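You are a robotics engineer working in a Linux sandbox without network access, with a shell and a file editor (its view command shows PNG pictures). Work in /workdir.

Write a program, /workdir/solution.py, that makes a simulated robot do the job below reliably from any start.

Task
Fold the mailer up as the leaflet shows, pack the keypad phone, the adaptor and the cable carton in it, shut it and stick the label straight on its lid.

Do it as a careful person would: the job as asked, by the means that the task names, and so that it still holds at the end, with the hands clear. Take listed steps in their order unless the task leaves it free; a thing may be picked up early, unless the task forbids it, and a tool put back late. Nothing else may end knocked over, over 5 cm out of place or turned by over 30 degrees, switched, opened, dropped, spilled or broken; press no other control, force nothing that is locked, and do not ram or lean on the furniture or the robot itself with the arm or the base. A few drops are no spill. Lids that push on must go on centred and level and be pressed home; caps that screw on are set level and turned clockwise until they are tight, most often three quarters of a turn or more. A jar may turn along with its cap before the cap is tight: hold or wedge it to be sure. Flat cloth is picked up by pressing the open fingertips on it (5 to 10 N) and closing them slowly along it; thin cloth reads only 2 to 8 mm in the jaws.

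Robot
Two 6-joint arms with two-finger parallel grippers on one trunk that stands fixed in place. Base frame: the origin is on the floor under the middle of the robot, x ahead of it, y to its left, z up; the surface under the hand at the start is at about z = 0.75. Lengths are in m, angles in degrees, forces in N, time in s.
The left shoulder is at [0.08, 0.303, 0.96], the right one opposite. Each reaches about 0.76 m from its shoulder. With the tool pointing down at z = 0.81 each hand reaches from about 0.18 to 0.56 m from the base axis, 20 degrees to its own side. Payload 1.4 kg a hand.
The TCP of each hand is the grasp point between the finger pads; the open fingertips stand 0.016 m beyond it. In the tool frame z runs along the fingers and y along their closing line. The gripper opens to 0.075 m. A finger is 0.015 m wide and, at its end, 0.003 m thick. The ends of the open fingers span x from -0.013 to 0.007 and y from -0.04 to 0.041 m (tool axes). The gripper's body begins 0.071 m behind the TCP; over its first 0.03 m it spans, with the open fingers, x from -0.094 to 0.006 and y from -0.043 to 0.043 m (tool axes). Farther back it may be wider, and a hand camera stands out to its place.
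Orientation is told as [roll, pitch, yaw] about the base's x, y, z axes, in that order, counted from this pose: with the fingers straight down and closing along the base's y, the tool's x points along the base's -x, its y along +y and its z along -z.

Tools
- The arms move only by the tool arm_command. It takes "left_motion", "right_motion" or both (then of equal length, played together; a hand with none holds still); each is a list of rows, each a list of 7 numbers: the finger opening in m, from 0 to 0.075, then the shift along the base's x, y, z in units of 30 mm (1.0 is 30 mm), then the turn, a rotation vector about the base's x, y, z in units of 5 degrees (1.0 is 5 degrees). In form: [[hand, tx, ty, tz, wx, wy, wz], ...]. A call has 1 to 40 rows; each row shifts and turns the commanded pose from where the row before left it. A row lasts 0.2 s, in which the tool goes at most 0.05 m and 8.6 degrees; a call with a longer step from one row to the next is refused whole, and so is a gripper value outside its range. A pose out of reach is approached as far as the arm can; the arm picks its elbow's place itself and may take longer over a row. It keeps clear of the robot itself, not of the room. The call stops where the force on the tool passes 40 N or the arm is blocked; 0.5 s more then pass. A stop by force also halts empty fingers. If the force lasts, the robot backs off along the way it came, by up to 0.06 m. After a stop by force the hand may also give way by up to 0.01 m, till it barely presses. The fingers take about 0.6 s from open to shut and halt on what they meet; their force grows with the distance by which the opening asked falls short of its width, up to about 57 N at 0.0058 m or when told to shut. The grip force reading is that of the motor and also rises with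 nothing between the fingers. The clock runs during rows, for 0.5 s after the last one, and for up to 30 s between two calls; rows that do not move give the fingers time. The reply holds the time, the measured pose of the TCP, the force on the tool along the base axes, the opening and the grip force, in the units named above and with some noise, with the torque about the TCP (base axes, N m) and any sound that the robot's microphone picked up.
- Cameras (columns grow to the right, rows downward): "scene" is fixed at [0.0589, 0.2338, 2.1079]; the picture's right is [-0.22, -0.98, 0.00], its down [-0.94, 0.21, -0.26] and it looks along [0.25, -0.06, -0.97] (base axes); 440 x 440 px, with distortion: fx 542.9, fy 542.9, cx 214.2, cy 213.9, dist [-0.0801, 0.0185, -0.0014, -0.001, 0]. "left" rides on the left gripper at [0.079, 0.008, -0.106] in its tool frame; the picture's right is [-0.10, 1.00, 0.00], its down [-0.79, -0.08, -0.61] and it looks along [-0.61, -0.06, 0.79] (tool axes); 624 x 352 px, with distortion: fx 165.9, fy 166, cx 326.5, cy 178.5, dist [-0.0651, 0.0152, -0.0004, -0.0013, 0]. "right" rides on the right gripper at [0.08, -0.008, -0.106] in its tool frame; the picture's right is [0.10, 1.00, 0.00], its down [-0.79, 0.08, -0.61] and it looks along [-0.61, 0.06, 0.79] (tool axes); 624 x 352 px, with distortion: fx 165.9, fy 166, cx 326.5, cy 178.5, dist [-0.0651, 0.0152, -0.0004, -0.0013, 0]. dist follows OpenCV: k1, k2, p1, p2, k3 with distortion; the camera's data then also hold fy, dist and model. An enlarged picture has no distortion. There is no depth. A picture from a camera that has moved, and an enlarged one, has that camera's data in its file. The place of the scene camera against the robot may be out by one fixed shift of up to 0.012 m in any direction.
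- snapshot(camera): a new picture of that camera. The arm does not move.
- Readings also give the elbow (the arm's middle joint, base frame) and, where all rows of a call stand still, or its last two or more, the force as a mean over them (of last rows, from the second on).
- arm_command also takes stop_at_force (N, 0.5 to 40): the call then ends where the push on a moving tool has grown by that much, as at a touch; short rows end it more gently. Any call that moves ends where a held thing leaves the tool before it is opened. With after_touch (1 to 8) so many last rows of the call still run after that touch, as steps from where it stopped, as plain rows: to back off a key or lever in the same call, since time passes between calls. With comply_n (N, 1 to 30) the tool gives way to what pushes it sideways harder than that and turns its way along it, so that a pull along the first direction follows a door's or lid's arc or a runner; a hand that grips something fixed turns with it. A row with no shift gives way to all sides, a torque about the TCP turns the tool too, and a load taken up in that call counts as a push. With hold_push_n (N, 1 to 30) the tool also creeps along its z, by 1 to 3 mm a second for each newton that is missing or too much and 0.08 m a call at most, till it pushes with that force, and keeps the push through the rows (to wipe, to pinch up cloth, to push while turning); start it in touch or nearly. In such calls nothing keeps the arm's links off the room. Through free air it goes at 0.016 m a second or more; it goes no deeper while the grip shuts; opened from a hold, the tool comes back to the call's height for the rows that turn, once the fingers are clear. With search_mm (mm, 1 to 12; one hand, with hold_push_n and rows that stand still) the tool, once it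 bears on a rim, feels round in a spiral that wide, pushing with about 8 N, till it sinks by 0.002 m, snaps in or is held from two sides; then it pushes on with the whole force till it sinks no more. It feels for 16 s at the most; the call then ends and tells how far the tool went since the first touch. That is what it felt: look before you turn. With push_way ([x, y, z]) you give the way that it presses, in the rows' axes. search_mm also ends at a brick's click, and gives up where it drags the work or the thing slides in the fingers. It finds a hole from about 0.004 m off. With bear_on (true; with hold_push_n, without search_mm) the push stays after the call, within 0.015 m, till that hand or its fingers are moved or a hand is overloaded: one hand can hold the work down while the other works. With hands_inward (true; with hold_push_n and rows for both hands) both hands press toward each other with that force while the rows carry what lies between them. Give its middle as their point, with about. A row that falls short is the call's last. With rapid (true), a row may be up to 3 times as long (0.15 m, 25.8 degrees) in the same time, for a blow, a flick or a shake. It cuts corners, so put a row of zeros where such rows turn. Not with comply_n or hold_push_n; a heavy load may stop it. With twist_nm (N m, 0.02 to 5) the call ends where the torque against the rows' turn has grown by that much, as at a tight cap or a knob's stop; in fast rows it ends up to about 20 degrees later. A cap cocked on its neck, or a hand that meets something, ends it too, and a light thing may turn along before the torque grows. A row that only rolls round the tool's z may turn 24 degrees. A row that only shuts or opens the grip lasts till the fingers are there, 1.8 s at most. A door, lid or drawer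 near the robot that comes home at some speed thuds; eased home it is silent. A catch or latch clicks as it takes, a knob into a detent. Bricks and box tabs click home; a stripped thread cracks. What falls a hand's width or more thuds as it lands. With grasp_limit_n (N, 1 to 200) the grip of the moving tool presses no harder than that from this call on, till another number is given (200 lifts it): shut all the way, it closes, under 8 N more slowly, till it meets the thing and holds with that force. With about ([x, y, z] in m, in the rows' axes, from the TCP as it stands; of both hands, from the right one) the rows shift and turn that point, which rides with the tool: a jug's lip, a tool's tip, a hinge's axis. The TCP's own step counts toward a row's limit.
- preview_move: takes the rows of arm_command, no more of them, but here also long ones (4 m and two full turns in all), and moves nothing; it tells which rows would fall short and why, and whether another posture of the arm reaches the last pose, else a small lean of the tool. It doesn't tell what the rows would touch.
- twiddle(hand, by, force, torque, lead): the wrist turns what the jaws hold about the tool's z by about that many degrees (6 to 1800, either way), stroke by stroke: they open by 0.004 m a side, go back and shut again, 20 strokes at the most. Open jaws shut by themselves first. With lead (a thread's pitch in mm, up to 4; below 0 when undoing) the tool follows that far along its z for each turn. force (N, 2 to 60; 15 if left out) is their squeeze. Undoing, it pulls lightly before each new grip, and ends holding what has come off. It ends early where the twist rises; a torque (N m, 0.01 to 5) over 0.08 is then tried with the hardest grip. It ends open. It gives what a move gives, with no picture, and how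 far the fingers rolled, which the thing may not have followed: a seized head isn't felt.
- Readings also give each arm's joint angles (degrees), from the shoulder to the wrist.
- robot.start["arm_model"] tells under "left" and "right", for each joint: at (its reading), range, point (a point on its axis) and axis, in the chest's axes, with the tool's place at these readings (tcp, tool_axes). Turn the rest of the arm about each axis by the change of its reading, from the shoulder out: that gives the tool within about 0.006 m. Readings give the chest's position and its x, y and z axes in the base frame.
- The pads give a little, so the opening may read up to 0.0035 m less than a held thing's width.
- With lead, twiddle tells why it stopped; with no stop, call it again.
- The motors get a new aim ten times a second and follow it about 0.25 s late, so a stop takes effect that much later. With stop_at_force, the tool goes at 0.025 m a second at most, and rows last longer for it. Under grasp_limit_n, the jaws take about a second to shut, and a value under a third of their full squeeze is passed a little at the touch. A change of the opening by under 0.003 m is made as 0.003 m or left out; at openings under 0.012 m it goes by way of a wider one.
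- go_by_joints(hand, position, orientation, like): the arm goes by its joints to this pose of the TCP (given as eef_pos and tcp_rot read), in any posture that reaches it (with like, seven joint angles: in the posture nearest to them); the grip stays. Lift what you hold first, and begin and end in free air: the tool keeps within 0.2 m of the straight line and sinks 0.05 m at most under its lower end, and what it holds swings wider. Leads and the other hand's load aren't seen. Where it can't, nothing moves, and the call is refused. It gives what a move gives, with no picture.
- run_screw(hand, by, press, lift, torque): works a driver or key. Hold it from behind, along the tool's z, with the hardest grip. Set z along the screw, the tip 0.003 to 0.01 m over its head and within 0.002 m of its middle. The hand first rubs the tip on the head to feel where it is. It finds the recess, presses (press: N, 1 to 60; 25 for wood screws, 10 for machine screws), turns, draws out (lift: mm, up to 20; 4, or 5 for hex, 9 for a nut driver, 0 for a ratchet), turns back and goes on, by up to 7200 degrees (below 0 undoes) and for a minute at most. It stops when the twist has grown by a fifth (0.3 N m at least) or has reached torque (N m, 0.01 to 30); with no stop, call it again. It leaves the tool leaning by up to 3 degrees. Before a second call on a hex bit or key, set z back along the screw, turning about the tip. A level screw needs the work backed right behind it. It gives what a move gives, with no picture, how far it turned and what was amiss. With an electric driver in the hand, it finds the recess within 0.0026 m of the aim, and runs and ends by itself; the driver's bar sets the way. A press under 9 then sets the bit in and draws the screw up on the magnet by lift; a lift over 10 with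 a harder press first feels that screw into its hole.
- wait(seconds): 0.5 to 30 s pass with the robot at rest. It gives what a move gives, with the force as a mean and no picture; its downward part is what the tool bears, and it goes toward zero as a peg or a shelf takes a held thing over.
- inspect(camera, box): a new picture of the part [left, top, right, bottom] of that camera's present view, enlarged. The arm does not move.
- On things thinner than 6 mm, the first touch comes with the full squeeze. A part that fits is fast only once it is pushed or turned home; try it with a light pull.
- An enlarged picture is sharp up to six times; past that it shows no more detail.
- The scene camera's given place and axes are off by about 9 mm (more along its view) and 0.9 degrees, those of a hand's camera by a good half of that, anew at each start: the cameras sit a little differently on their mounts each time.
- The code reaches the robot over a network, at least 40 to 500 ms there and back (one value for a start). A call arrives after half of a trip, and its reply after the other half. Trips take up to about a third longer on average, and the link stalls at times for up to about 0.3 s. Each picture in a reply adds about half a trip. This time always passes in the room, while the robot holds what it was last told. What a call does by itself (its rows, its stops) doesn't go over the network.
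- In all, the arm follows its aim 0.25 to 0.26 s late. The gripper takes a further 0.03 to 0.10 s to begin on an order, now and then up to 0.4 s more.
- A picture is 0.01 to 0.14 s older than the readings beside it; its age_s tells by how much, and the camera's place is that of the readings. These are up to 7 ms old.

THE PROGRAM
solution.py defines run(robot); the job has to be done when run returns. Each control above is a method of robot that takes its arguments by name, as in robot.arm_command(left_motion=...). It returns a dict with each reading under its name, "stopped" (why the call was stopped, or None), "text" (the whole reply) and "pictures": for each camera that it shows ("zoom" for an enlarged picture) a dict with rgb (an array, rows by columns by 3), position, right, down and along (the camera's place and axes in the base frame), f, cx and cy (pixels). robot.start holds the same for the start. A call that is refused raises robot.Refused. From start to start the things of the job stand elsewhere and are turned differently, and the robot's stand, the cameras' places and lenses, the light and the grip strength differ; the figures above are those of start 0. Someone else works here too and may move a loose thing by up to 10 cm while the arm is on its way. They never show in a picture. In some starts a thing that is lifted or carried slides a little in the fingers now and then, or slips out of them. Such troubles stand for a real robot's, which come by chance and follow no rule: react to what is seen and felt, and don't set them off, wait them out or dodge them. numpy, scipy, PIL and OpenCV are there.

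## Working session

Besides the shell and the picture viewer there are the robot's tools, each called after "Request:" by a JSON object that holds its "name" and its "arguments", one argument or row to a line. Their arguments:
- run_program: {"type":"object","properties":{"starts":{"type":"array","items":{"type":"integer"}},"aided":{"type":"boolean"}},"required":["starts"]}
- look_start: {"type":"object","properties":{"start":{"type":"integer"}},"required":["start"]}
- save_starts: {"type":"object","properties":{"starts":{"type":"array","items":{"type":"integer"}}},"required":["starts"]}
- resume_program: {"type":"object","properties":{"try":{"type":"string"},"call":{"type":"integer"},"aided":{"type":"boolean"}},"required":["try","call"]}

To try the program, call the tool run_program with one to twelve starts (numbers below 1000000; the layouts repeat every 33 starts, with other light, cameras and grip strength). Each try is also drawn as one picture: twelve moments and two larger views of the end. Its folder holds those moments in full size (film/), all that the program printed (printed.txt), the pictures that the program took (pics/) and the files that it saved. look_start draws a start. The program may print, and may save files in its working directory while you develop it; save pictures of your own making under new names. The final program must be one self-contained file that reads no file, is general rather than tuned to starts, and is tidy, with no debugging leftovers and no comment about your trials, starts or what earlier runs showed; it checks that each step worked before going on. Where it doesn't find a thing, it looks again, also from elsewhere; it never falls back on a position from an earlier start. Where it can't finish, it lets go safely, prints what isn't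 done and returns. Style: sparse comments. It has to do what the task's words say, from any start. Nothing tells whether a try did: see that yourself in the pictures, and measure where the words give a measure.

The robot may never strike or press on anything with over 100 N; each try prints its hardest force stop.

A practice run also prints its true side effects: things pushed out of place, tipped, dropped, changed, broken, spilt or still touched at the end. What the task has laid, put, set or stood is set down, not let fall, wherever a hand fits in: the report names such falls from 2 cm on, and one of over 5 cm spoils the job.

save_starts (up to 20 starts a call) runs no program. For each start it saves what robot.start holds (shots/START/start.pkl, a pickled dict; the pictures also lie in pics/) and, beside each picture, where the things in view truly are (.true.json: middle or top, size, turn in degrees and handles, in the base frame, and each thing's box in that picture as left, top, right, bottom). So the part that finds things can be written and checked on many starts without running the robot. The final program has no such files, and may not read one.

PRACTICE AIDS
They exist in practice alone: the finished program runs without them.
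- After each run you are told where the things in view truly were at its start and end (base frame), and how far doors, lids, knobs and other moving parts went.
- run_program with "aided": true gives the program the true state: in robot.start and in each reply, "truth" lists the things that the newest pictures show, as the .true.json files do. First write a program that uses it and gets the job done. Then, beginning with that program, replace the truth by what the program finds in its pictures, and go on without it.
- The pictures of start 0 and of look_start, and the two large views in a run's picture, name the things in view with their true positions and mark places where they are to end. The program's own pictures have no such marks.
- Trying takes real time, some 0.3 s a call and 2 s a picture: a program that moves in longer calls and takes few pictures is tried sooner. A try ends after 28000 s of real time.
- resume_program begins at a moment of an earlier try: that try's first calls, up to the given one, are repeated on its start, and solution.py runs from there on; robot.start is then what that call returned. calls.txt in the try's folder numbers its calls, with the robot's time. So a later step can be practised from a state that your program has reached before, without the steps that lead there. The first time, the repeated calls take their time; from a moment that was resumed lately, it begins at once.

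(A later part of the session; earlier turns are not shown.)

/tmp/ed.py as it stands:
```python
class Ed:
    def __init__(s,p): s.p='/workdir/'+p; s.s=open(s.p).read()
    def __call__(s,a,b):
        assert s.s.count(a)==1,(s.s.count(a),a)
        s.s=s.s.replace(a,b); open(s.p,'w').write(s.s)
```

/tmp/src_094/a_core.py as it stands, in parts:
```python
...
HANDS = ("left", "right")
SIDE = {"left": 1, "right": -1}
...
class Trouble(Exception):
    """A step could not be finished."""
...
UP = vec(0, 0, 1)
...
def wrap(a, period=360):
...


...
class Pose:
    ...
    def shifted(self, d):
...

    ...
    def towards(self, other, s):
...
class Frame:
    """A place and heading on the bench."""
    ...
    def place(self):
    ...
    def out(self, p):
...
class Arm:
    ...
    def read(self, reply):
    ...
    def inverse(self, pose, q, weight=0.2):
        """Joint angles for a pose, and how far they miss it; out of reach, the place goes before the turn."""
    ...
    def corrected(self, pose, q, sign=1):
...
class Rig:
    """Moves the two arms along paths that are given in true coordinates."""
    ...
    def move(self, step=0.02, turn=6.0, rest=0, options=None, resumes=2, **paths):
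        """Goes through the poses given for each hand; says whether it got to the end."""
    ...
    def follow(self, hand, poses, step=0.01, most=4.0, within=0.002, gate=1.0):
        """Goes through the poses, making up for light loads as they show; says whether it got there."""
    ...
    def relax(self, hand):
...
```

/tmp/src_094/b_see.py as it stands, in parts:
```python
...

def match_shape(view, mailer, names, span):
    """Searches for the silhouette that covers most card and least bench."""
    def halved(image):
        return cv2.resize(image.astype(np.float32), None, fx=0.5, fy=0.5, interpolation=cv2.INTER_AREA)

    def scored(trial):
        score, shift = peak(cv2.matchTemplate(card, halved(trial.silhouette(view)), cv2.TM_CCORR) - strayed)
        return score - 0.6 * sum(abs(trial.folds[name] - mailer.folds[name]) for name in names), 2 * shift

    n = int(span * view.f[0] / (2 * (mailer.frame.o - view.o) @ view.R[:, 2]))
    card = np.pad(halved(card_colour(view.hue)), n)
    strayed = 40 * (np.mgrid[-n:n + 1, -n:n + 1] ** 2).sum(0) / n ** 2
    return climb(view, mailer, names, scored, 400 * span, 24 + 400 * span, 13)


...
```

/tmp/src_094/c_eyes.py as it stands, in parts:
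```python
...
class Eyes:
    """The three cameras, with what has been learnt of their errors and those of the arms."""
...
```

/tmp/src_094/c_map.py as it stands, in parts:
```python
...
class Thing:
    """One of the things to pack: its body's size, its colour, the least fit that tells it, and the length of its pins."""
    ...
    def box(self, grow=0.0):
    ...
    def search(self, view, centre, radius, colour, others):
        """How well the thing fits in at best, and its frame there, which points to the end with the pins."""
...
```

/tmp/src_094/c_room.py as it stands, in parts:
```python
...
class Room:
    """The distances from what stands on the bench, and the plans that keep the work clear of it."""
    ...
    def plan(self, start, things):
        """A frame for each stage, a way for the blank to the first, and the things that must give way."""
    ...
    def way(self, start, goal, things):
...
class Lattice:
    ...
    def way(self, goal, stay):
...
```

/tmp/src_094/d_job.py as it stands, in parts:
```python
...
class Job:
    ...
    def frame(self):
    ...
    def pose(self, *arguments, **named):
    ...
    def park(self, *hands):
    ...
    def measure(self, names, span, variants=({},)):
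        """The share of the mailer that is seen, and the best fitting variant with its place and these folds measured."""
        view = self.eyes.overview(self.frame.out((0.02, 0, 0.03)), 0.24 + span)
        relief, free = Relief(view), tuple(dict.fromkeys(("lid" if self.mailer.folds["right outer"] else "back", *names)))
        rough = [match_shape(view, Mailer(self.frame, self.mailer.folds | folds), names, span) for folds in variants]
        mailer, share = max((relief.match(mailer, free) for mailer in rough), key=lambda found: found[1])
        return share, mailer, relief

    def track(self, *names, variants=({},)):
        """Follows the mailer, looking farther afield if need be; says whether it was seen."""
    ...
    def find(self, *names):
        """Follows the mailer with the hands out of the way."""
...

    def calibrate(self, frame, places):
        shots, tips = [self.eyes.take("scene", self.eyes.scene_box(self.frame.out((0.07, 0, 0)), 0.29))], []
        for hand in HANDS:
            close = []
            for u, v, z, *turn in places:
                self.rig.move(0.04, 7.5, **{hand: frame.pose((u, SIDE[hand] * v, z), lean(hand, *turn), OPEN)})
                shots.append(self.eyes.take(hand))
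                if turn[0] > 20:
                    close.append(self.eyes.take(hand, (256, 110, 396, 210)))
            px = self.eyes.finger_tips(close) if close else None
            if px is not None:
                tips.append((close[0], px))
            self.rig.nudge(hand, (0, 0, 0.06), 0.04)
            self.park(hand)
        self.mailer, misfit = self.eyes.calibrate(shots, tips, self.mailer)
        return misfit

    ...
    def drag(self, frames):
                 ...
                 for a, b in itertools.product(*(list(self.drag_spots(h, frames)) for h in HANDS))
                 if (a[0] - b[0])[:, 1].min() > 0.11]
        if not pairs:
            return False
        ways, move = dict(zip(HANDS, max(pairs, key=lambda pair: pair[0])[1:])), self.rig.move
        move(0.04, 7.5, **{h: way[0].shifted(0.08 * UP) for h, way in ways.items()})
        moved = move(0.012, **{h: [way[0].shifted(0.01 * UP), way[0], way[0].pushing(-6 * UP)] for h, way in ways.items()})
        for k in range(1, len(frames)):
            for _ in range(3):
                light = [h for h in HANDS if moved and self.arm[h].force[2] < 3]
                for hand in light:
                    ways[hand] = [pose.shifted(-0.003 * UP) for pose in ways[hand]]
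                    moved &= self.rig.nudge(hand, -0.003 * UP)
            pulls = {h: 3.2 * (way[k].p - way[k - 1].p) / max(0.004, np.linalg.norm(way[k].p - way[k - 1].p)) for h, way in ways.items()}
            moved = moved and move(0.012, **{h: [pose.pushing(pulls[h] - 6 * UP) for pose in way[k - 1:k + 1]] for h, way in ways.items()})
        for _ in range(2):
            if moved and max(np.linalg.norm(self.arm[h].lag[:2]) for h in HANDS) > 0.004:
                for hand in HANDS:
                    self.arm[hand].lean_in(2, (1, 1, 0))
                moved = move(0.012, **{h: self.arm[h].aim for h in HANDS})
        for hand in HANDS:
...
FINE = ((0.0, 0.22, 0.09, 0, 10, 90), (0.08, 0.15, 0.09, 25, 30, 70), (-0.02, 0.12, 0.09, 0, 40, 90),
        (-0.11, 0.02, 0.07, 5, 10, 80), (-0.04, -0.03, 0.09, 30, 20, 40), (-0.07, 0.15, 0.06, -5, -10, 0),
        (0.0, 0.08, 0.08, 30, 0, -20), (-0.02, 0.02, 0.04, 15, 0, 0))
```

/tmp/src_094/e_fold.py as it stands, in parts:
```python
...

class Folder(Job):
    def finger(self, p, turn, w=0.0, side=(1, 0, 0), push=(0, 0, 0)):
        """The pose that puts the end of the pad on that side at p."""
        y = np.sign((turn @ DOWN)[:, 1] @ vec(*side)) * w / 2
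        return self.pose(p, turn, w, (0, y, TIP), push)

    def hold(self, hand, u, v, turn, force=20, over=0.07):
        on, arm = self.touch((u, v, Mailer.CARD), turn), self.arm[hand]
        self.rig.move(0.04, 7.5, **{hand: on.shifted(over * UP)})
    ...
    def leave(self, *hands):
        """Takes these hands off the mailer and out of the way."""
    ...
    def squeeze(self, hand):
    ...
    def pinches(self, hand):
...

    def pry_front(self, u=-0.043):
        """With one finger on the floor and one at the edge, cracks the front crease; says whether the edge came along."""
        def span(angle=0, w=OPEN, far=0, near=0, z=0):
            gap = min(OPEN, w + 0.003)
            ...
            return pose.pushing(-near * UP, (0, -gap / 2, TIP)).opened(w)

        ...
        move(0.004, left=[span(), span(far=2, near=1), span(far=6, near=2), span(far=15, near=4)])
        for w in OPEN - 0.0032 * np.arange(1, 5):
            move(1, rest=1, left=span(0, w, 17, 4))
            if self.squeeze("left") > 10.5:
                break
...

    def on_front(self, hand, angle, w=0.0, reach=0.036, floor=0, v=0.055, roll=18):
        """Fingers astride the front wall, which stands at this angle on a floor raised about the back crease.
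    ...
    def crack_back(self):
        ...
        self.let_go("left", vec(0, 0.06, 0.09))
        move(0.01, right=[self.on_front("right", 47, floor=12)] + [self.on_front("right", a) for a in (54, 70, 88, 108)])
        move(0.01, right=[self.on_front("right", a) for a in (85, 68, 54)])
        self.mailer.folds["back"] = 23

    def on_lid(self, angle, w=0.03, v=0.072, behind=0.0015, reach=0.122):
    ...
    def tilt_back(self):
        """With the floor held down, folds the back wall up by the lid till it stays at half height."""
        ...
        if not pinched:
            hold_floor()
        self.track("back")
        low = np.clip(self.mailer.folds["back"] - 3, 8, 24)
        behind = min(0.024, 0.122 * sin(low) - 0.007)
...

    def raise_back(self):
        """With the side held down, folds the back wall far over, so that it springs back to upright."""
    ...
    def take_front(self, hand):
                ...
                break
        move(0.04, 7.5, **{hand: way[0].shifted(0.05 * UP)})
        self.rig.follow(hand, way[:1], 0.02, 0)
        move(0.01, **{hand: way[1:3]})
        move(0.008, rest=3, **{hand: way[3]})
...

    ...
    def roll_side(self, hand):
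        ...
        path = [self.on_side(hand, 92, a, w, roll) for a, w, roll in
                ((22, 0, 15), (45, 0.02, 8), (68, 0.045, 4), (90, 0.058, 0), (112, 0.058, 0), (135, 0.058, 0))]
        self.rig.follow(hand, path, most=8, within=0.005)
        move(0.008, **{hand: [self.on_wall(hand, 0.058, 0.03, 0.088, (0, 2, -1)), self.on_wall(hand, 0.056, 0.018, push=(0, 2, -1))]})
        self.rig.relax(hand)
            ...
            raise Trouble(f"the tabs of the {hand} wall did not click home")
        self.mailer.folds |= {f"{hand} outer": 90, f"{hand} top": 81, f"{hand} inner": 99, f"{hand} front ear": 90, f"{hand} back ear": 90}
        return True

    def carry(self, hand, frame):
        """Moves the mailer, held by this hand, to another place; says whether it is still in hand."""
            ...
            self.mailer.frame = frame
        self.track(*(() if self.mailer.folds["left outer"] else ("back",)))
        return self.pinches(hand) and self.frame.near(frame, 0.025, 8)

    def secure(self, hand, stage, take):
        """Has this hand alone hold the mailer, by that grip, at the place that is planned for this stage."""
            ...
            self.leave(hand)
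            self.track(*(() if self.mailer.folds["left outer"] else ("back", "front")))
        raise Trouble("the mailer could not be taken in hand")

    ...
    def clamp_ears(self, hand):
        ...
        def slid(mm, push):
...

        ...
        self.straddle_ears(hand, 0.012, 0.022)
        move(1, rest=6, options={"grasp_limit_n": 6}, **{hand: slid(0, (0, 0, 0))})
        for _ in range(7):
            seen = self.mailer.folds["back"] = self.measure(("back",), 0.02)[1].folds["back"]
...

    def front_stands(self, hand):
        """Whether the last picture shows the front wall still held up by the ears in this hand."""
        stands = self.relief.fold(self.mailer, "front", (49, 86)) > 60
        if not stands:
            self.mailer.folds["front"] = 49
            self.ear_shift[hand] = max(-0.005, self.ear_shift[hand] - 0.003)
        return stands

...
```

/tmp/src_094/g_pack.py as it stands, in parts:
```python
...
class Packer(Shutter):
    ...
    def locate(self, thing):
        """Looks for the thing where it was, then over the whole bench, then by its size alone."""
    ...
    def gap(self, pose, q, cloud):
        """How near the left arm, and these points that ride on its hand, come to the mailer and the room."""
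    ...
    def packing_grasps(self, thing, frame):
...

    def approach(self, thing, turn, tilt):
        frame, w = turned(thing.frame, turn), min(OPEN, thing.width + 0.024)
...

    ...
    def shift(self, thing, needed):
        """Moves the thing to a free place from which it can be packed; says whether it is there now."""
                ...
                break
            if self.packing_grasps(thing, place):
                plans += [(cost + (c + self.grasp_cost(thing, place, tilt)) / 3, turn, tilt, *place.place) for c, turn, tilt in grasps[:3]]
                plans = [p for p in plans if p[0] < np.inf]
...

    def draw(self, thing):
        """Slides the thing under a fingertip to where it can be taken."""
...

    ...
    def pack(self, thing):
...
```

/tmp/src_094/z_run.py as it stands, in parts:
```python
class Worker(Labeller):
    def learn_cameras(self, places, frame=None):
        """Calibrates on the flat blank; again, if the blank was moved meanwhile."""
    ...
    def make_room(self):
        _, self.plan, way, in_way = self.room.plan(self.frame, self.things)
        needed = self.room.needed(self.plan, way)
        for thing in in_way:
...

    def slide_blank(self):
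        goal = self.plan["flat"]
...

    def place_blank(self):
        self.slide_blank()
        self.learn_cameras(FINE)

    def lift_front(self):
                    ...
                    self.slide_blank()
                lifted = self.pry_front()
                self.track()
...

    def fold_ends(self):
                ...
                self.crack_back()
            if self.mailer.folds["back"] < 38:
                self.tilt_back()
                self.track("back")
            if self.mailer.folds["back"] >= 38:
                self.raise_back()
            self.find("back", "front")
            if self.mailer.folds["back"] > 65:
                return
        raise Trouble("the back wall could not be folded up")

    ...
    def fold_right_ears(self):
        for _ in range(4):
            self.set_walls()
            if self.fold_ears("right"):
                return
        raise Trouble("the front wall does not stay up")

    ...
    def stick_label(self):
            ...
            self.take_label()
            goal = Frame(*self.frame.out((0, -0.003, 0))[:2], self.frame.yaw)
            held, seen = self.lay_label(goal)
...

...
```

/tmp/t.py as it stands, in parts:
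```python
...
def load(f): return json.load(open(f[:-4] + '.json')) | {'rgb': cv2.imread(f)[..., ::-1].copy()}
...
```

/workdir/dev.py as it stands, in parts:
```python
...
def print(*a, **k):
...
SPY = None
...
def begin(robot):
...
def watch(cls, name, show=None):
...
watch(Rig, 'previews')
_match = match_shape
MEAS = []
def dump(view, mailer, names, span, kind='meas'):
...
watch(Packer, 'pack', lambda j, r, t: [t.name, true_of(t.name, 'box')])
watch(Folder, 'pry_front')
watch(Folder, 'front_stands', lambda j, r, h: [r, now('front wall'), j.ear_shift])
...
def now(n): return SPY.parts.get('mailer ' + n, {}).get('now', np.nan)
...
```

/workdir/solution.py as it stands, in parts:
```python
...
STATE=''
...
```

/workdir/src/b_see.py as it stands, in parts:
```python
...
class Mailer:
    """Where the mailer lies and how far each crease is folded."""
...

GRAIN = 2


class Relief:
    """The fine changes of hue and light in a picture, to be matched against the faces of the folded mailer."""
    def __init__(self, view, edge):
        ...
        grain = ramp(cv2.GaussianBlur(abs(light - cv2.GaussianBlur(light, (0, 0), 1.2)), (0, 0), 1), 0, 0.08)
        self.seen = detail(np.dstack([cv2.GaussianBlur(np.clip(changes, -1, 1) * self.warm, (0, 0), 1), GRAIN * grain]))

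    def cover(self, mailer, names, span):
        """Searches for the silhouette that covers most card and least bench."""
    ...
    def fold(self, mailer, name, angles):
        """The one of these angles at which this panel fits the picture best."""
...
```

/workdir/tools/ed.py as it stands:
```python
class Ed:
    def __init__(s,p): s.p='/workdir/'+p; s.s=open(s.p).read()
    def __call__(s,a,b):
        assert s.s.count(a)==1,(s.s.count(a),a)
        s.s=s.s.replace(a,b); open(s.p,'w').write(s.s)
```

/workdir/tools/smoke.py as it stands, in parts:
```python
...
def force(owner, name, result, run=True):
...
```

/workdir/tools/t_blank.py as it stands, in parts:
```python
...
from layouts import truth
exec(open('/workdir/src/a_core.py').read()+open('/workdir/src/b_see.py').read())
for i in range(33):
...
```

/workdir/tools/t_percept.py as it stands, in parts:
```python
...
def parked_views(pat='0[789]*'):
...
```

```bash
cd /workdir; python3 - <<'E'
exec(open('/workdir/tools/ed.py').read())
r=Ed('src/b_see.py')
r("GRAIN = 2\n\n\n","")
r("GRAIN * grain","2 * grain")
r=Ed('src/d_job.py')
r("relief, free = Relief(view), tuple","relief, free = Relief(view, self.room.edge), tuple")
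r("rough = [match_shape(view, Mailer(","rough = [relief.cover(Mailer(")
r('''    def calibrate(self, frame, places):''','''    def see_front(self):
        """Reads off the last picture whether the folded front wall stands, or has sprung back."""
        self.mailer.folds["front"] = self.relief.fold(self.mailer, "front", (49, 86))
        return self.mailer.folds["front"] > 60

    def calibrate(self, frame, places):''')
r=Ed('src/e_fold.py')
r("def pry_front(self, u=-0.043):","def pry_front(self, u):")
r("np.arange(1, 5):\n            move(1, rest=1, left=span(0, w, 17, 4))","np.arange(1, 6):\n            move(1, rest=1, left=span(0, w, 17, 4))")
r('''        move(0.01, right=[self.on_front("right", 47, floor=12)] + [self.on_front("right", a) for a in (54, 70, 88, 108)])
        move(0.01, right=[self.on_front("right", a) for a in (85, 68, 54)])
        self.mailer.folds["back"] = 23
''','''        # drawn back, so that the lid rises clear of whatever its end touches
        drawn = [self.on_front("right", a, floor=f).shifted(-0.014 * self.frame.R[:, 0]) for a, f in ((37, 25), (47, 12))]
        move(0.01, right=drawn + [self.on_front("right", a) for a in (54, 70, 88, 108)])
        move(0.01, right=[self.on_front("right", a) for a in (85, 68, 54)])
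        self.mailer.folds["back"] = 23
        self.track("back")
''')
r('''            hold_floor()
        self.track("back")
        low''','''            hold_floor()
            self.track("back")
        low''')
r('''        move(0.04, 7.5, **{hand: way[0].shifted(0.05 * UP)})
        self.rig.follow(hand, way[:1], 0.02, 0)
''','''        if not move(0.04, 7.5, **{hand: way[0].shifted(0.05 * UP)}):
            return
        self.rig.follow(hand, way[:1], 0.02, 0)
''')
r('''((22, 0, 15), (45, 0.02, 8), (68, 0.045, 4), (90, 0.058, 0), (112, 0.058, 0), (135, 0.058, 0))]
        self.rig.follow(hand, path, most=8, within=0.005)
''','''((22, 0, 15), (45, 0.02, 8), (68, 0.048, 4), (90, 0.068, 0), (112, 0.068, 0), (135, 0.064, 0))]
        for _ in range(3):
            self.rig.follow(hand, path, most=8, within=0.005)
            if self.arm[hand].force[2] < 12:
                break
            self.rig.relax(hand)
            path = [pose.shifted(SIDE[hand] * 0.005 * self.frame.R[:, 1]) for pose in path[-4:]]
''')
r('''            self.track(*(() if self.mailer.folds["left outer"] else ("back", "front")))
        raise''','''            self.track_walls()
        raise''')
r('''        self.track(*(() if self.mailer.folds["left outer"] else ("back",)))
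        return self.pinches(hand) and''','''        self.track_walls()
        return self.pinches(hand) and''')
r('''    def carry(self, hand, frame):''','''    def track_walls(self):
        self.track(*(() if self.mailer.folds["left outer"] else ("back",)))

    def carry(self, hand, frame):''')
r('''        move(1, rest=6, options={"grasp_limit_n": 6}, **{hand: slid(0, (0, 0, 0))})
''','''        for limit in (6, 7.5, 5):
            move(1, rest=6, options={"grasp_limit_n": limit}, **{hand: slid(0, (0, 0, 0))})
            if self.squeeze(hand) < 18:
                break
''')
r('''        stands = self.relief.fold(self.mailer, "front", (49, 86)) > 60
        if not stands:
            self.mailer.folds["front"] = 49
''','''        stands = self.see_front()
        if not stands:
''')
r=Ed('src/z_run.py')
r("lifted = self.pry_front()","lifted = self.pry_front((-0.047, -0.05, -0.044, -0.052)[attempt % 4])")
r('''            if self.mailer.folds["back"] < 38:
                self.tilt_back()''','''            if 14 <= self.mailer.folds["back"] < 38:
                self.tilt_back()''')
r('''                self.raise_back()
            self.find("back", "front")
''','''                self.raise_back()
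            self.leave(*HANDS)
            self.find("back")
''')
r('''                self.find("back", "front")
                self.secure("right", "ears", self.take_front)''','''                self.find("back")
                self.see_front()
                self.secure("right", "ears", self.take_front)''')
r('''        for _ in range(4):
            limp = [name for name in least if self.mailer.folds[name] < least[name]]
            if not limp:
                return
''','''        for _ in range(3):
            limp = [name for name in least if self.mailer.folds[name] < least[name]]
            if not limp:
                return
''')
r=Ed('src/h_label.py')
r=Ed('src/z_run.py')
r("goal = Frame(*self.frame.out((0, -0.003, 0))[:2], self.frame.yaw)","goal = Frame(*self.frame.out((0.001, -0.001, 0))[:2], self.frame.yaw - 1)")
r=Ed('dev.py')
r("_match = match_shape","_cover = Relief.cover")
r('''def match_shape(view, mailer, names, span):
    if SPY.n not in MEAS: MEAS.append(SPY.n); dump(view, SPY.job.mailer, names, span)
    return _match(view, mailer, names, span)
''','''def _covered(relief, mailer, names, span):
    if SPY.n not in MEAS: MEAS.append(SPY.n); dump(relief.view, SPY.job.mailer, names, span)
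    return _cover(relief, mailer, names, span)


Relief.cover = _covered
''')
r("watch(Folder, 'pry_front')","watch(Folder, 'pry_front', lambda j, r, u: [r, u])\nwatch(Job, 'see_front', lambda j, r: [r, now('front wall')])")
E
python3 - <<'E'
exec(open('/workdir/tools/t_percept.py').read())
print(sorted({s%33 for s,_,_ in parked_views()}))
E
grep -n "def secure" -A14 src/e_fold.py
```

```text
[0, 1, 2, 3, 4, 5, 6, 7, 8, 9, 10, 11, 12, 13, 14, 15, 17, 19, 20, 21, 22, 26, 28, 32]
292:    def secure(self, hand, stage, take):
293-        """Has this hand alone hold the mailer, by that grip, at the place that is planned for this stage."""
294-        for _ in range(5):
295-            if not self.pinches(hand):
296-                take(hand)
297-            if self.pinches(hand):
298-                self.leave(OTHER[hand])
299-                if self.carry(hand, Frame(*self.plan[stage])):
300-                    return
301-            self.leave(hand)
302-            self.track_walls()
303-        raise Trouble("the mailer could not be taken in hand")
304-
305-    def on_ears(self, hand, u=0.0065, z=0.012, w=0.0, push=(0, 0, 0)):
306-        return self.pose((u + self.ear_shift[hand], SIDE[hand] * 0.0922, z), lean(hand, 32), w, push=push)
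```

```bash
cd /workdir; python3 - <<'E'
exec(open('/workdir/tools/ed.py').read())
r=Ed('src/e_fold.py')
r('''        angle, move = self.mailer.folds["front"], self.rig.move
''','''        self.see_front()
        angle, move = self.mailer.folds["front"], self.rig.move
''')
r=Ed('src/z_run.py')
r('''                self.see_front()
''','')
r=Ed('dev.py')
r('''    j = begin(robot); t0 =''','''    j = begin(robot)
    if STATE and j.room and j.mailer.folds['back']: j.track()
    t0 =''')
E
cat > tools/t_pack.py <<'E'
exec(open('/workdir/tools/t_percept.py').read())
cv2.setNumThreads(1)
class R:
    def __init__(s,n): s.start=pickle.load(open(f'/workdir/shots/{n}/start.pkl','rb'))
def move(self,step=0,turn=0,rest=0,options=None,resumes=2,**paths):
    for h,p in paths.items():
        a=self.arm[h]
        for x in (p if isinstance(p,(list,tuple)) else [p]):
            for s in (.5,1): a.q,_=a.inverse(a.aim.towards(x,s),a.q)
            a.aim=x; a.reading=a.corrected(x,a.q,-1)
    return True
Rig.move=move; Rig.previews=lambda *a:True; Rig.follow=lambda s,h,p,*a,**k:s.move(**{h:p})
Eyes.__init__=lambda *a:None; Eyes.look=lambda *a:None; Thing.in_place=lambda *a:True
Packer.holds=lambda *a:True; Packer.locate=lambda *a:None; Job.track=lambda *a,**k:True
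def travel(self,*t,cloud=None): return self.rig.move(left=list(t))
Packer.travel=travel
LOG=[]
for nm in ('draw','shift'):
    def w(self,t,*a,f=getattr(Packer,nm),nm=nm):
        p=t.frame.place; r=f(self,t,*a); LOG.append('%s:%s(%.2f %.2f>%.2f %.2f)'%(nm,t.name[:3],*p[:2],*t.frame.place[:2])) if nm=='draw' or r else 0; return r
    setattr(Packer,nm,w)
seen=set(); only=list(map(int,sys.argv[2:]))
for k,(s,v,T) in enumerate(parked_views()):
    if s%33 in seen: continue
    seen.add(s%33)
    if (only and s%33 not in only) or (not only and len(seen)%2!=int(sys.argv[1])): continue
    j=Worker(R(s%33)); F=lambda n:Frame(*T[n]['centre'][:2],wrap(T[n]['yaw']+90))
    if not all(n in T for n in ('mailer','label',*(t.name for t in j.things))): print(s,'unseen'); continue
    j.mailer=Mailer(F('mailer')); j.label=F('label'); j.park(*HANDS)
    for t in j.things:
        sc,t.frame=t.search(v,F(t.name).o,.06,t.colour,[])
    j.room=Room(v,j.mailer,j.things,j.label); LOG.clear(); t0=time.time()
    try:
        j.make_room(); LOG.append('|')
        j.mailer=Mailer(Frame(*j.plan['flat']))
        if hasattr(j,'fetch_hidden'): j.fetch_hidden(); LOG.append('|')
        j.mailer=Mailer(Frame(*j.plan['pack']),{'front':89,'back':89}|{f'{h} {n}':a for h in HANDS for n,a in (('outer',90),('top',81),('inner',99),('front ear',90),('back ear',90))})
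        for t in list(j.things): j.pack(t)
    except Trouble as e: LOG.append('TROUBLE %s'%e)
    print(s%33,j.plan['pack'],*LOG,'%.0fs'%(time.time()-t0),flush=True)
E
time (python3 tools/t_pack.py 0 > /tmp/p0 2>&1 & python3 tools/t_pack.py 1 > /tmp/p1 2>&1; wait); sort -n /tmp/p0 /tmp/p1 | cut -c1-260
```

```text
0 [0.39 0.08 5.  ] | 3s
1 [0.4  0.06 5.  ] shift:key(0.34 0.32>0.61 0.29) shift:ada(0.51 0.24>0.67 0.19) | 5s
2 [0.405 0.06  5.   ] shift:key(0.40 0.12>0.63 0.18) | TROUBLE the adaptor is out of reach 24s
3 [0.385 0.01  0.   ] | draw:ada(0.72 0.20>0.63 0.20) 5s
4 [0.4  0.06 5.  ] shift:key(0.24 0.24>0.27 0.29) shift:ada(0.48 0.20>0.54 0.25) shift:cab(0.35 0.29>0.45 0.44) | 9s
5 [0.4  0.08 5.  ] shift:ada(0.34 0.36>0.60 0.29) shift:cab(0.51 0.24>0.44 0.37) | draw:key(0.22 0.31>0.25 0.31) 4s
6 [0.405 0.    0.   ] | 3s
7 [0.405 0.03  5.   ] shift:key(0.36 0.41>0.43 0.42) | 4s
8 [0.41 0.02 0.  ] shift:key(0.41 0.27>0.52 0.32) draw:cab(0.72 0.14>0.60 0.17) shift:cab(0.60 0.17>0.38 0.32) | 7s
9 [0.4  0.06 5.  ] shift:key(0.43 0.34>0.49 0.36) shift:cab(0.54 0.18>0.64 0.31) | 4s
10 [0.405 0.06  5.   ] shift:key(0.32 0.17>0.64 0.19) shift:ada(0.51 0.19>0.53 0.25) shift:cab(0.41 0.20>0.29 0.27) | 4s
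11 [0.4  0.06 5.  ] shift:key(0.40 0.31>0.35 0.39) | draw:cab(0.51 0.39>0.51 0.36) 4s
12 [0.4  0.06 5.  ] shift:key(0.39 0.28>0.53 0.31) | shift:ada(0.56 0.23>0.45 0.30) draw:cab(0.63 0.24>0.54 0.24) 67s
13 [0.4  0.06 5.  ] shift:ada(0.53 0.24>0.45 0.34) shift:cab(0.59 0.16>0.58 0.28) | 5s
14 [0.39 0.06 5.  ] | 3s
15 [0.39 0.06 5.  ] | 3s
17 [0.405 0.07  5.   ] shift:ada(0.42 0.27>0.51 0.32) | 3s
19 [0.405 0.08  5.   ] shift:key(0.29 0.14>0.49 0.27) draw:ada(0.59 0.19>0.56 0.19) shift:ada(0.56 0.19>0.61 0.22) shift:cab(0.40 0.27>0.27 0.27) | TROUBLE the keypad phone is out of reach 24s
20 [0.415 0.05  0.   ] | draw:ada(0.62 0.24>0.62 0.27) 4s
21 [0.4  0.06 5.  ] shift:key(0.44 0.20>0.67 0.19) shift:ada(0.57 0.12>0.50 0.26) shift:cab(0.56 0.20>0.27 0.26) | 4s
22 [ 0.41 -0.03  0.  ] | draw:cab(0.68 0.13>0.53 0.16) 8s
26 [0.4  0.06 5.  ] shift:key(0.46 0.27>0.55 0.29) shift:ada(0.56 0.20>0.65 0.19) | 4s
28 [0.39 0.05 0.  ] shift:key(0.37 0.29>0.39 0.38) | 3s
32 [0.4  0.06 5.  ] | draw:cab(0.59 0.36>0.59 0.33) 3s
real	2m41.595s
user	3m27.405s
sys	0m5.359s
```

```bash
cd /workdir; python3 - <<'E'
exec(open('/workdir/tools/ed.py').read())
r=Ed('src/g_pack.py')
r('''    def approach(self, thing, turn, tilt):''','''    def packing_cost(self, thing, frame):
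        """How awkward it will be to pack the thing from there, with the lid up and the things before it gone."""
        present = self.mailer, self.things
        if not self.mailer.folds["back"]:
            self.mailer = Mailer(Frame(*self.plan["pack"]), {"back": 89, "front": 89} | rolled("left") | rolled("right"))
        self.things = self.things[self.things.index(thing):]
        grasps = self.packing_grasps(thing, frame)
        self.mailer, self.things = present
        return grasps[0][0] if grasps else np.inf

    def approach(self, thing, turn, tilt):''')
r('''            if self.packing_grasps(thing, place):
                plans += [(cost + (c''','''            cost += self.packing_cost(thing, place) / 2
            if cost < np.inf:
                plans += [(cost + (c''')
r('''    def draw(self, thing):''','''    def arrange(self, way, in_way=()):
        """Clears the bench for this way of the blank, and brings each thing to where it can be packed from."""
        needed = self.room.needed(self.plan, way)
        for thing in sorted(self.things, key=lambda thing: thing not in in_way):
            for attempt in range(8):
                self.locate(thing)
                hinders = thing in in_way or self.room.gap(needed, thing.frame.place[None], [thing.box()]) < 0.004
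                if not hinders and (attempt > 3 or self.packing_cost(thing, thing.frame) < 3):
                    break
                try:
                    if self.shift(thing, needed):
                        break
                except Trouble:
                    if hinders:
                        raise
                    break
            else:
                raise Trouble(f"the {thing.name} could not be moved aside")

    def draw(self, thing):''')
r=Ed('src/e_fold.py')
r('''class Folder(Job):''','''def rolled(side):
    return {f"{side} outer": 90, f"{side} top": 81, f"{side} inner": 99, f"{side} front ear": 90, f"{side} back ear": 90}


class Folder(Job):''')
r('''{f"{hand} outer": 90, f"{hand} top": 81, f"{hand} inner": 99, f"{hand} front ear": 90, f"{hand} back ear": 90}
        return True''','''rolled(hand)
        return True''')
r=Ed('src/z_run.py')
old=open('src/z_run.py').read()
a=old.index("        needed = self.room.needed(self.plan, way)"); b=old.index("    def slide_blank")
r(old[a:b],"        self.arrange(way, in_way)\n\n")
r('''        self.slide_blank()
        self.learn_cameras(FINE)''','''        self.slide_blank()
        self.arrange([])
        self.learn_cameras(FINE)''')
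r=Ed('tools/t_pack.py')
r("if hasattr(j,'fetch_hidden'): j.fetch_hidden(); LOG.append('|')","j.arrange([]); LOG.append('|')")
E
time (python3 tools/t_pack.py 0 > /tmp/p0 2>&1 & python3 tools/t_pack.py 1 > /tmp/p1 2>&1; wait); sort -n /tmp/p0 /tmp/p1 | cut -c1-260
```

```text
0 [0.39 0.08 5.  ] | | 4s
1 [0.4  0.06 5.  ] shift:key(0.34 0.32>0.61 0.29) shift:ada(0.51 0.24>0.67 0.19) | | 6s
2 [0.405 0.06  5.   ] shift:key(0.40 0.12>0.63 0.18) shift:ada(0.52 0.22>0.51 0.24) draw:cab(0.75 0.08>0.63 0.11) shift:cab(0.63 0.11>0.67 0.09) | shift:cab(0.67 0.09>0.67 0.09) | 12s
3 [0.385 0.01  0.   ] draw:ada(0.72 0.20>0.63 0.20) | | 6s
4 [0.4  0.06 5.  ] shift:key(0.24 0.24>0.27 0.29) shift:ada(0.48 0.20>0.54 0.25) shift:cab(0.35 0.29>0.45 0.44) | shift:key(0.27 0.29>0.27 0.29) shift:ada(0.54 0.25>0.55 0.25) | 13s
5 [0.4  0.08 5.  ] shift:ada(0.34 0.36>0.60 0.29) shift:cab(0.51 0.24>0.44 0.37) draw:key(0.22 0.31>0.25 0.31) shift:key(0.25 0.31>0.34 0.34) | shift:key(0.34 0.34>0.33 0.34) | 6s
6 [0.405 0.    0.   ] | | 4s
7 [0.405 0.03  5.   ] shift:key(0.36 0.41>0.43 0.42) | | 5s
8 [0.41 0.02 0.  ] shift:key(0.41 0.27>0.52 0.32) draw:cab(0.72 0.14>0.60 0.17) shift:cab(0.60 0.17>0.38 0.32) | | 8s
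9 [0.4  0.06 5.  ] shift:key(0.43 0.34>0.49 0.36) shift:cab(0.54 0.18>0.64 0.31) | | 5s
10 [0.405 0.06  5.   ] shift:key(0.32 0.17>0.64 0.19) shift:ada(0.51 0.19>0.53 0.25) shift:cab(0.41 0.20>0.29 0.27) | | 5s
11 [0.4  0.06 5.  ] shift:key(0.40 0.31>0.35 0.39) draw:cab(0.51 0.39>0.51 0.36) | | 5s
12 [0.4  0.06 5.  ] shift:key(0.39 0.28>0.53 0.31) shift:ada(0.56 0.23>0.41 0.32) draw:cab(0.63 0.24>0.54 0.21) | | 6s
13 [0.4  0.06 5.  ] shift:ada(0.53 0.24>0.45 0.34) shift:cab(0.59 0.16>0.58 0.28) | | 6s
14 [0.39 0.06 5.  ] shift:key(0.33 0.42>0.45 0.44) shift:cab(0.46 0.35>0.34 0.42) | | 4s
15 [0.39 0.06 5.  ] shift:cab(0.47 0.42>0.47 0.43) | | 5s
17 [0.405 0.07  5.   ] shift:ada(0.42 0.27>0.51 0.32) | | 4s
19 [0.405 0.08  5.   ] shift:key(0.29 0.14>0.27 0.26) draw:ada(0.59 0.19>0.56 0.19) shift:ada(0.56 0.19>0.50 0.27) shift:cab(0.40 0.27>0.65 0.21) | shift:key(0.27 0.26>0.27 0.26) | 14s
20 [0.415 0.05  0.   ] shift:ada(0.62 0.24>0.58 0.32) | | 4s
21 [0.4  0.06 5.  ] shift:key(0.44 0.20>0.67 0.19) shift:ada(0.57 0.12>0.50 0.26) shift:cab(0.56 0.20>0.27 0.26) | | 5s
22 [ 0.41 -0.03  0.  ] draw:cab(0.68 0.13>0.56 0.34) | | 7s
26 [0.4  0.06 5.  ] shift:key(0.46 0.27>0.55 0.29) shift:ada(0.56 0.20>0.65 0.19) | | 5s
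28 [0.39 0.05 0.  ] shift:key(0.37 0.29>0.39 0.38) | | 4s
32 [0.4  0.06 5.  ] draw:cab(0.59 0.36>0.56 0.36) | | 4s
real	1m31.335s
user	2m32.961s
sys	0m5.123s
```

```bash
cd /workdir; python3 - <<'E'
exec(open('/workdir/tools/ed.py').read())
r=Ed('src/g_pack.py')
r('Mailer(Frame(*self.plan["pack"]), {"back"','Mailer(Frame(*self.plan["pack"] + (0.008, 0.012, 0)), {"back"')
r("self.packing_cost(thing, thing.frame) < 3):","self.packing_cost(thing, thing.frame) < np.inf):")
r('''        for k in cost.argsort():
            ends''','''        for k in cost.argsort()[:(cost < 25).sum()]:
            ends''')
E
(python3 tools/t_pack.py 0 > /tmp/p0 2>&1 & python3 tools/t_pack.py 1 > /tmp/p1 2>&1; wait); sort -n /tmp/p0 /tmp/p1 | cut -c1-260; ./build.sh && python3 tools/smoke.py
```

```text
0 [0.39 0.08 5.  ] | | 5s
1 [0.4  0.06 5.  ] shift:key(0.34 0.32>0.61 0.29) shift:ada(0.51 0.24>0.67 0.19) | | 6s
2 [0.405 0.06  5.   ] shift:key(0.40 0.12>0.63 0.18) shift:ada(0.52 0.22>0.52 0.24) draw:cab(0.75 0.08>0.60 0.08) shift:cab(0.60 0.08>0.59 0.28) | | 14s
3 [0.385 0.01  0.   ] draw:ada(0.72 0.20>0.63 0.20) | | 5s
4 [0.4  0.06 5.  ] shift:key(0.24 0.24>0.27 0.29) shift:ada(0.48 0.20>0.54 0.25) shift:cab(0.35 0.29>0.45 0.44) | shift:key(0.27 0.29>0.27 0.29) shift:ada(0.54 0.25>0.55 0.25) | 13s
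5 [0.4  0.08 5.  ] shift:ada(0.34 0.36>0.60 0.29) shift:cab(0.51 0.24>0.44 0.37) draw:key(0.22 0.31>0.25 0.31) shift:key(0.25 0.31>0.34 0.34) | shift:key(0.34 0.34>0.33 0.34) | 7s
6 [0.405 0.    0.   ] | | 4s
7 [0.405 0.03  5.   ] shift:key(0.36 0.41>0.43 0.42) | | 4s
8 [0.41 0.02 0.  ] shift:key(0.41 0.27>0.52 0.32) draw:cab(0.72 0.14>0.60 0.17) shift:cab(0.60 0.17>0.38 0.32) | | 7s
9 [0.4  0.06 5.  ] shift:key(0.43 0.34>0.49 0.36) shift:cab(0.54 0.18>0.64 0.31) | | 5s
10 [0.405 0.06  5.   ] shift:key(0.32 0.17>0.64 0.19) shift:ada(0.51 0.19>0.53 0.26) shift:cab(0.41 0.20>0.29 0.27) | | 6s
11 [0.4  0.06 5.  ] shift:key(0.40 0.31>0.35 0.39) draw:cab(0.51 0.39>0.51 0.36) | | 5s
12 [0.4  0.06 5.  ] shift:key(0.39 0.28>0.53 0.31) shift:ada(0.56 0.23>0.41 0.32) draw:cab(0.63 0.24>0.54 0.21) | | 6s
13 [0.4  0.06 5.  ] shift:ada(0.53 0.24>0.45 0.34) shift:cab(0.59 0.16>0.58 0.28) | | 5s
14 [0.39 0.06 5.  ] shift:key(0.33 0.42>0.45 0.44) shift:cab(0.46 0.35>0.34 0.42) | | 5s
15 [0.39 0.06 5.  ] shift:cab(0.47 0.42>0.47 0.43) | | 4s
17 [0.405 0.07  5.   ] shift:ada(0.42 0.27>0.51 0.32) | | 4s
19 [0.405 0.08  5.   ] shift:key(0.29 0.14>0.27 0.26) draw:ada(0.59 0.19>0.56 0.19) shift:ada(0.56 0.19>0.49 0.27) shift:cab(0.40 0.27>0.65 0.21) | shift:key(0.27 0.26>0.27 0.26) | 19s
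20 [0.415 0.05  0.   ] shift:ada(0.62 0.24>0.58 0.32) | | 4s
21 [0.4  0.06 5.  ] shift:key(0.44 0.20>0.67 0.19) shift:ada(0.57 0.12>0.50 0.26) shift:cab(0.56 0.20>0.27 0.26) | | 6s
22 [ 0.41 -0.03  0.  ] draw:cab(0.68 0.13>0.56 0.34) | | 6s
26 [0.4  0.06 5.  ] shift:key(0.46 0.27>0.55 0.29) shift:ada(0.56 0.20>0.65 0.19) | | 5s
28 [0.39 0.05 0.  ] shift:key(0.37 0.29>0.39 0.38) | | 3s
32 [0.4  0.06 5.  ] draw:cab(0.59 0.36>0.56 0.36) | | 5s
#### survey call 21 t=32 real 2
#### make_room call 36 t=52 real 6
#### place_blank call 103 t=139 real 9
#### fold_ends call 175 t=272 real 15
#### fold_left_ears call 208 t=333 real 19
#### fold_right_ears call 255 t=413 real 24
#### fold_left_side call 294 t=473 real 26
#### fold_right_side call 329 t=532 real 27
#### pack_all call 434 t=676 real 37
#### fold_flaps call 505 t=797 real 42
#### shut call 526 t=829 real 46
#### stick_label call 602 t=961 real 48
all steps
calls 509 rows 2573 pics 78 sim t 961 real 48
```

```bash
cd /workdir && cat exp.py && ./build.sh && wc -l solution.py src/*.py
```

```text
def run(robot): steps(robot)
  2645 solution.py
   386 src/a_core.py
   330 src/b_see.py
   125 src/c_eyes.py
   146 src/c_map.py
   199 src/c_room.py
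   167 src/d_job.py
   358 src/e_fold.py
    78 src/f_shut.py
   270 src/g_pack.py
   106 src/h_label.py
   232 src/z_run.py
  5042 total
```

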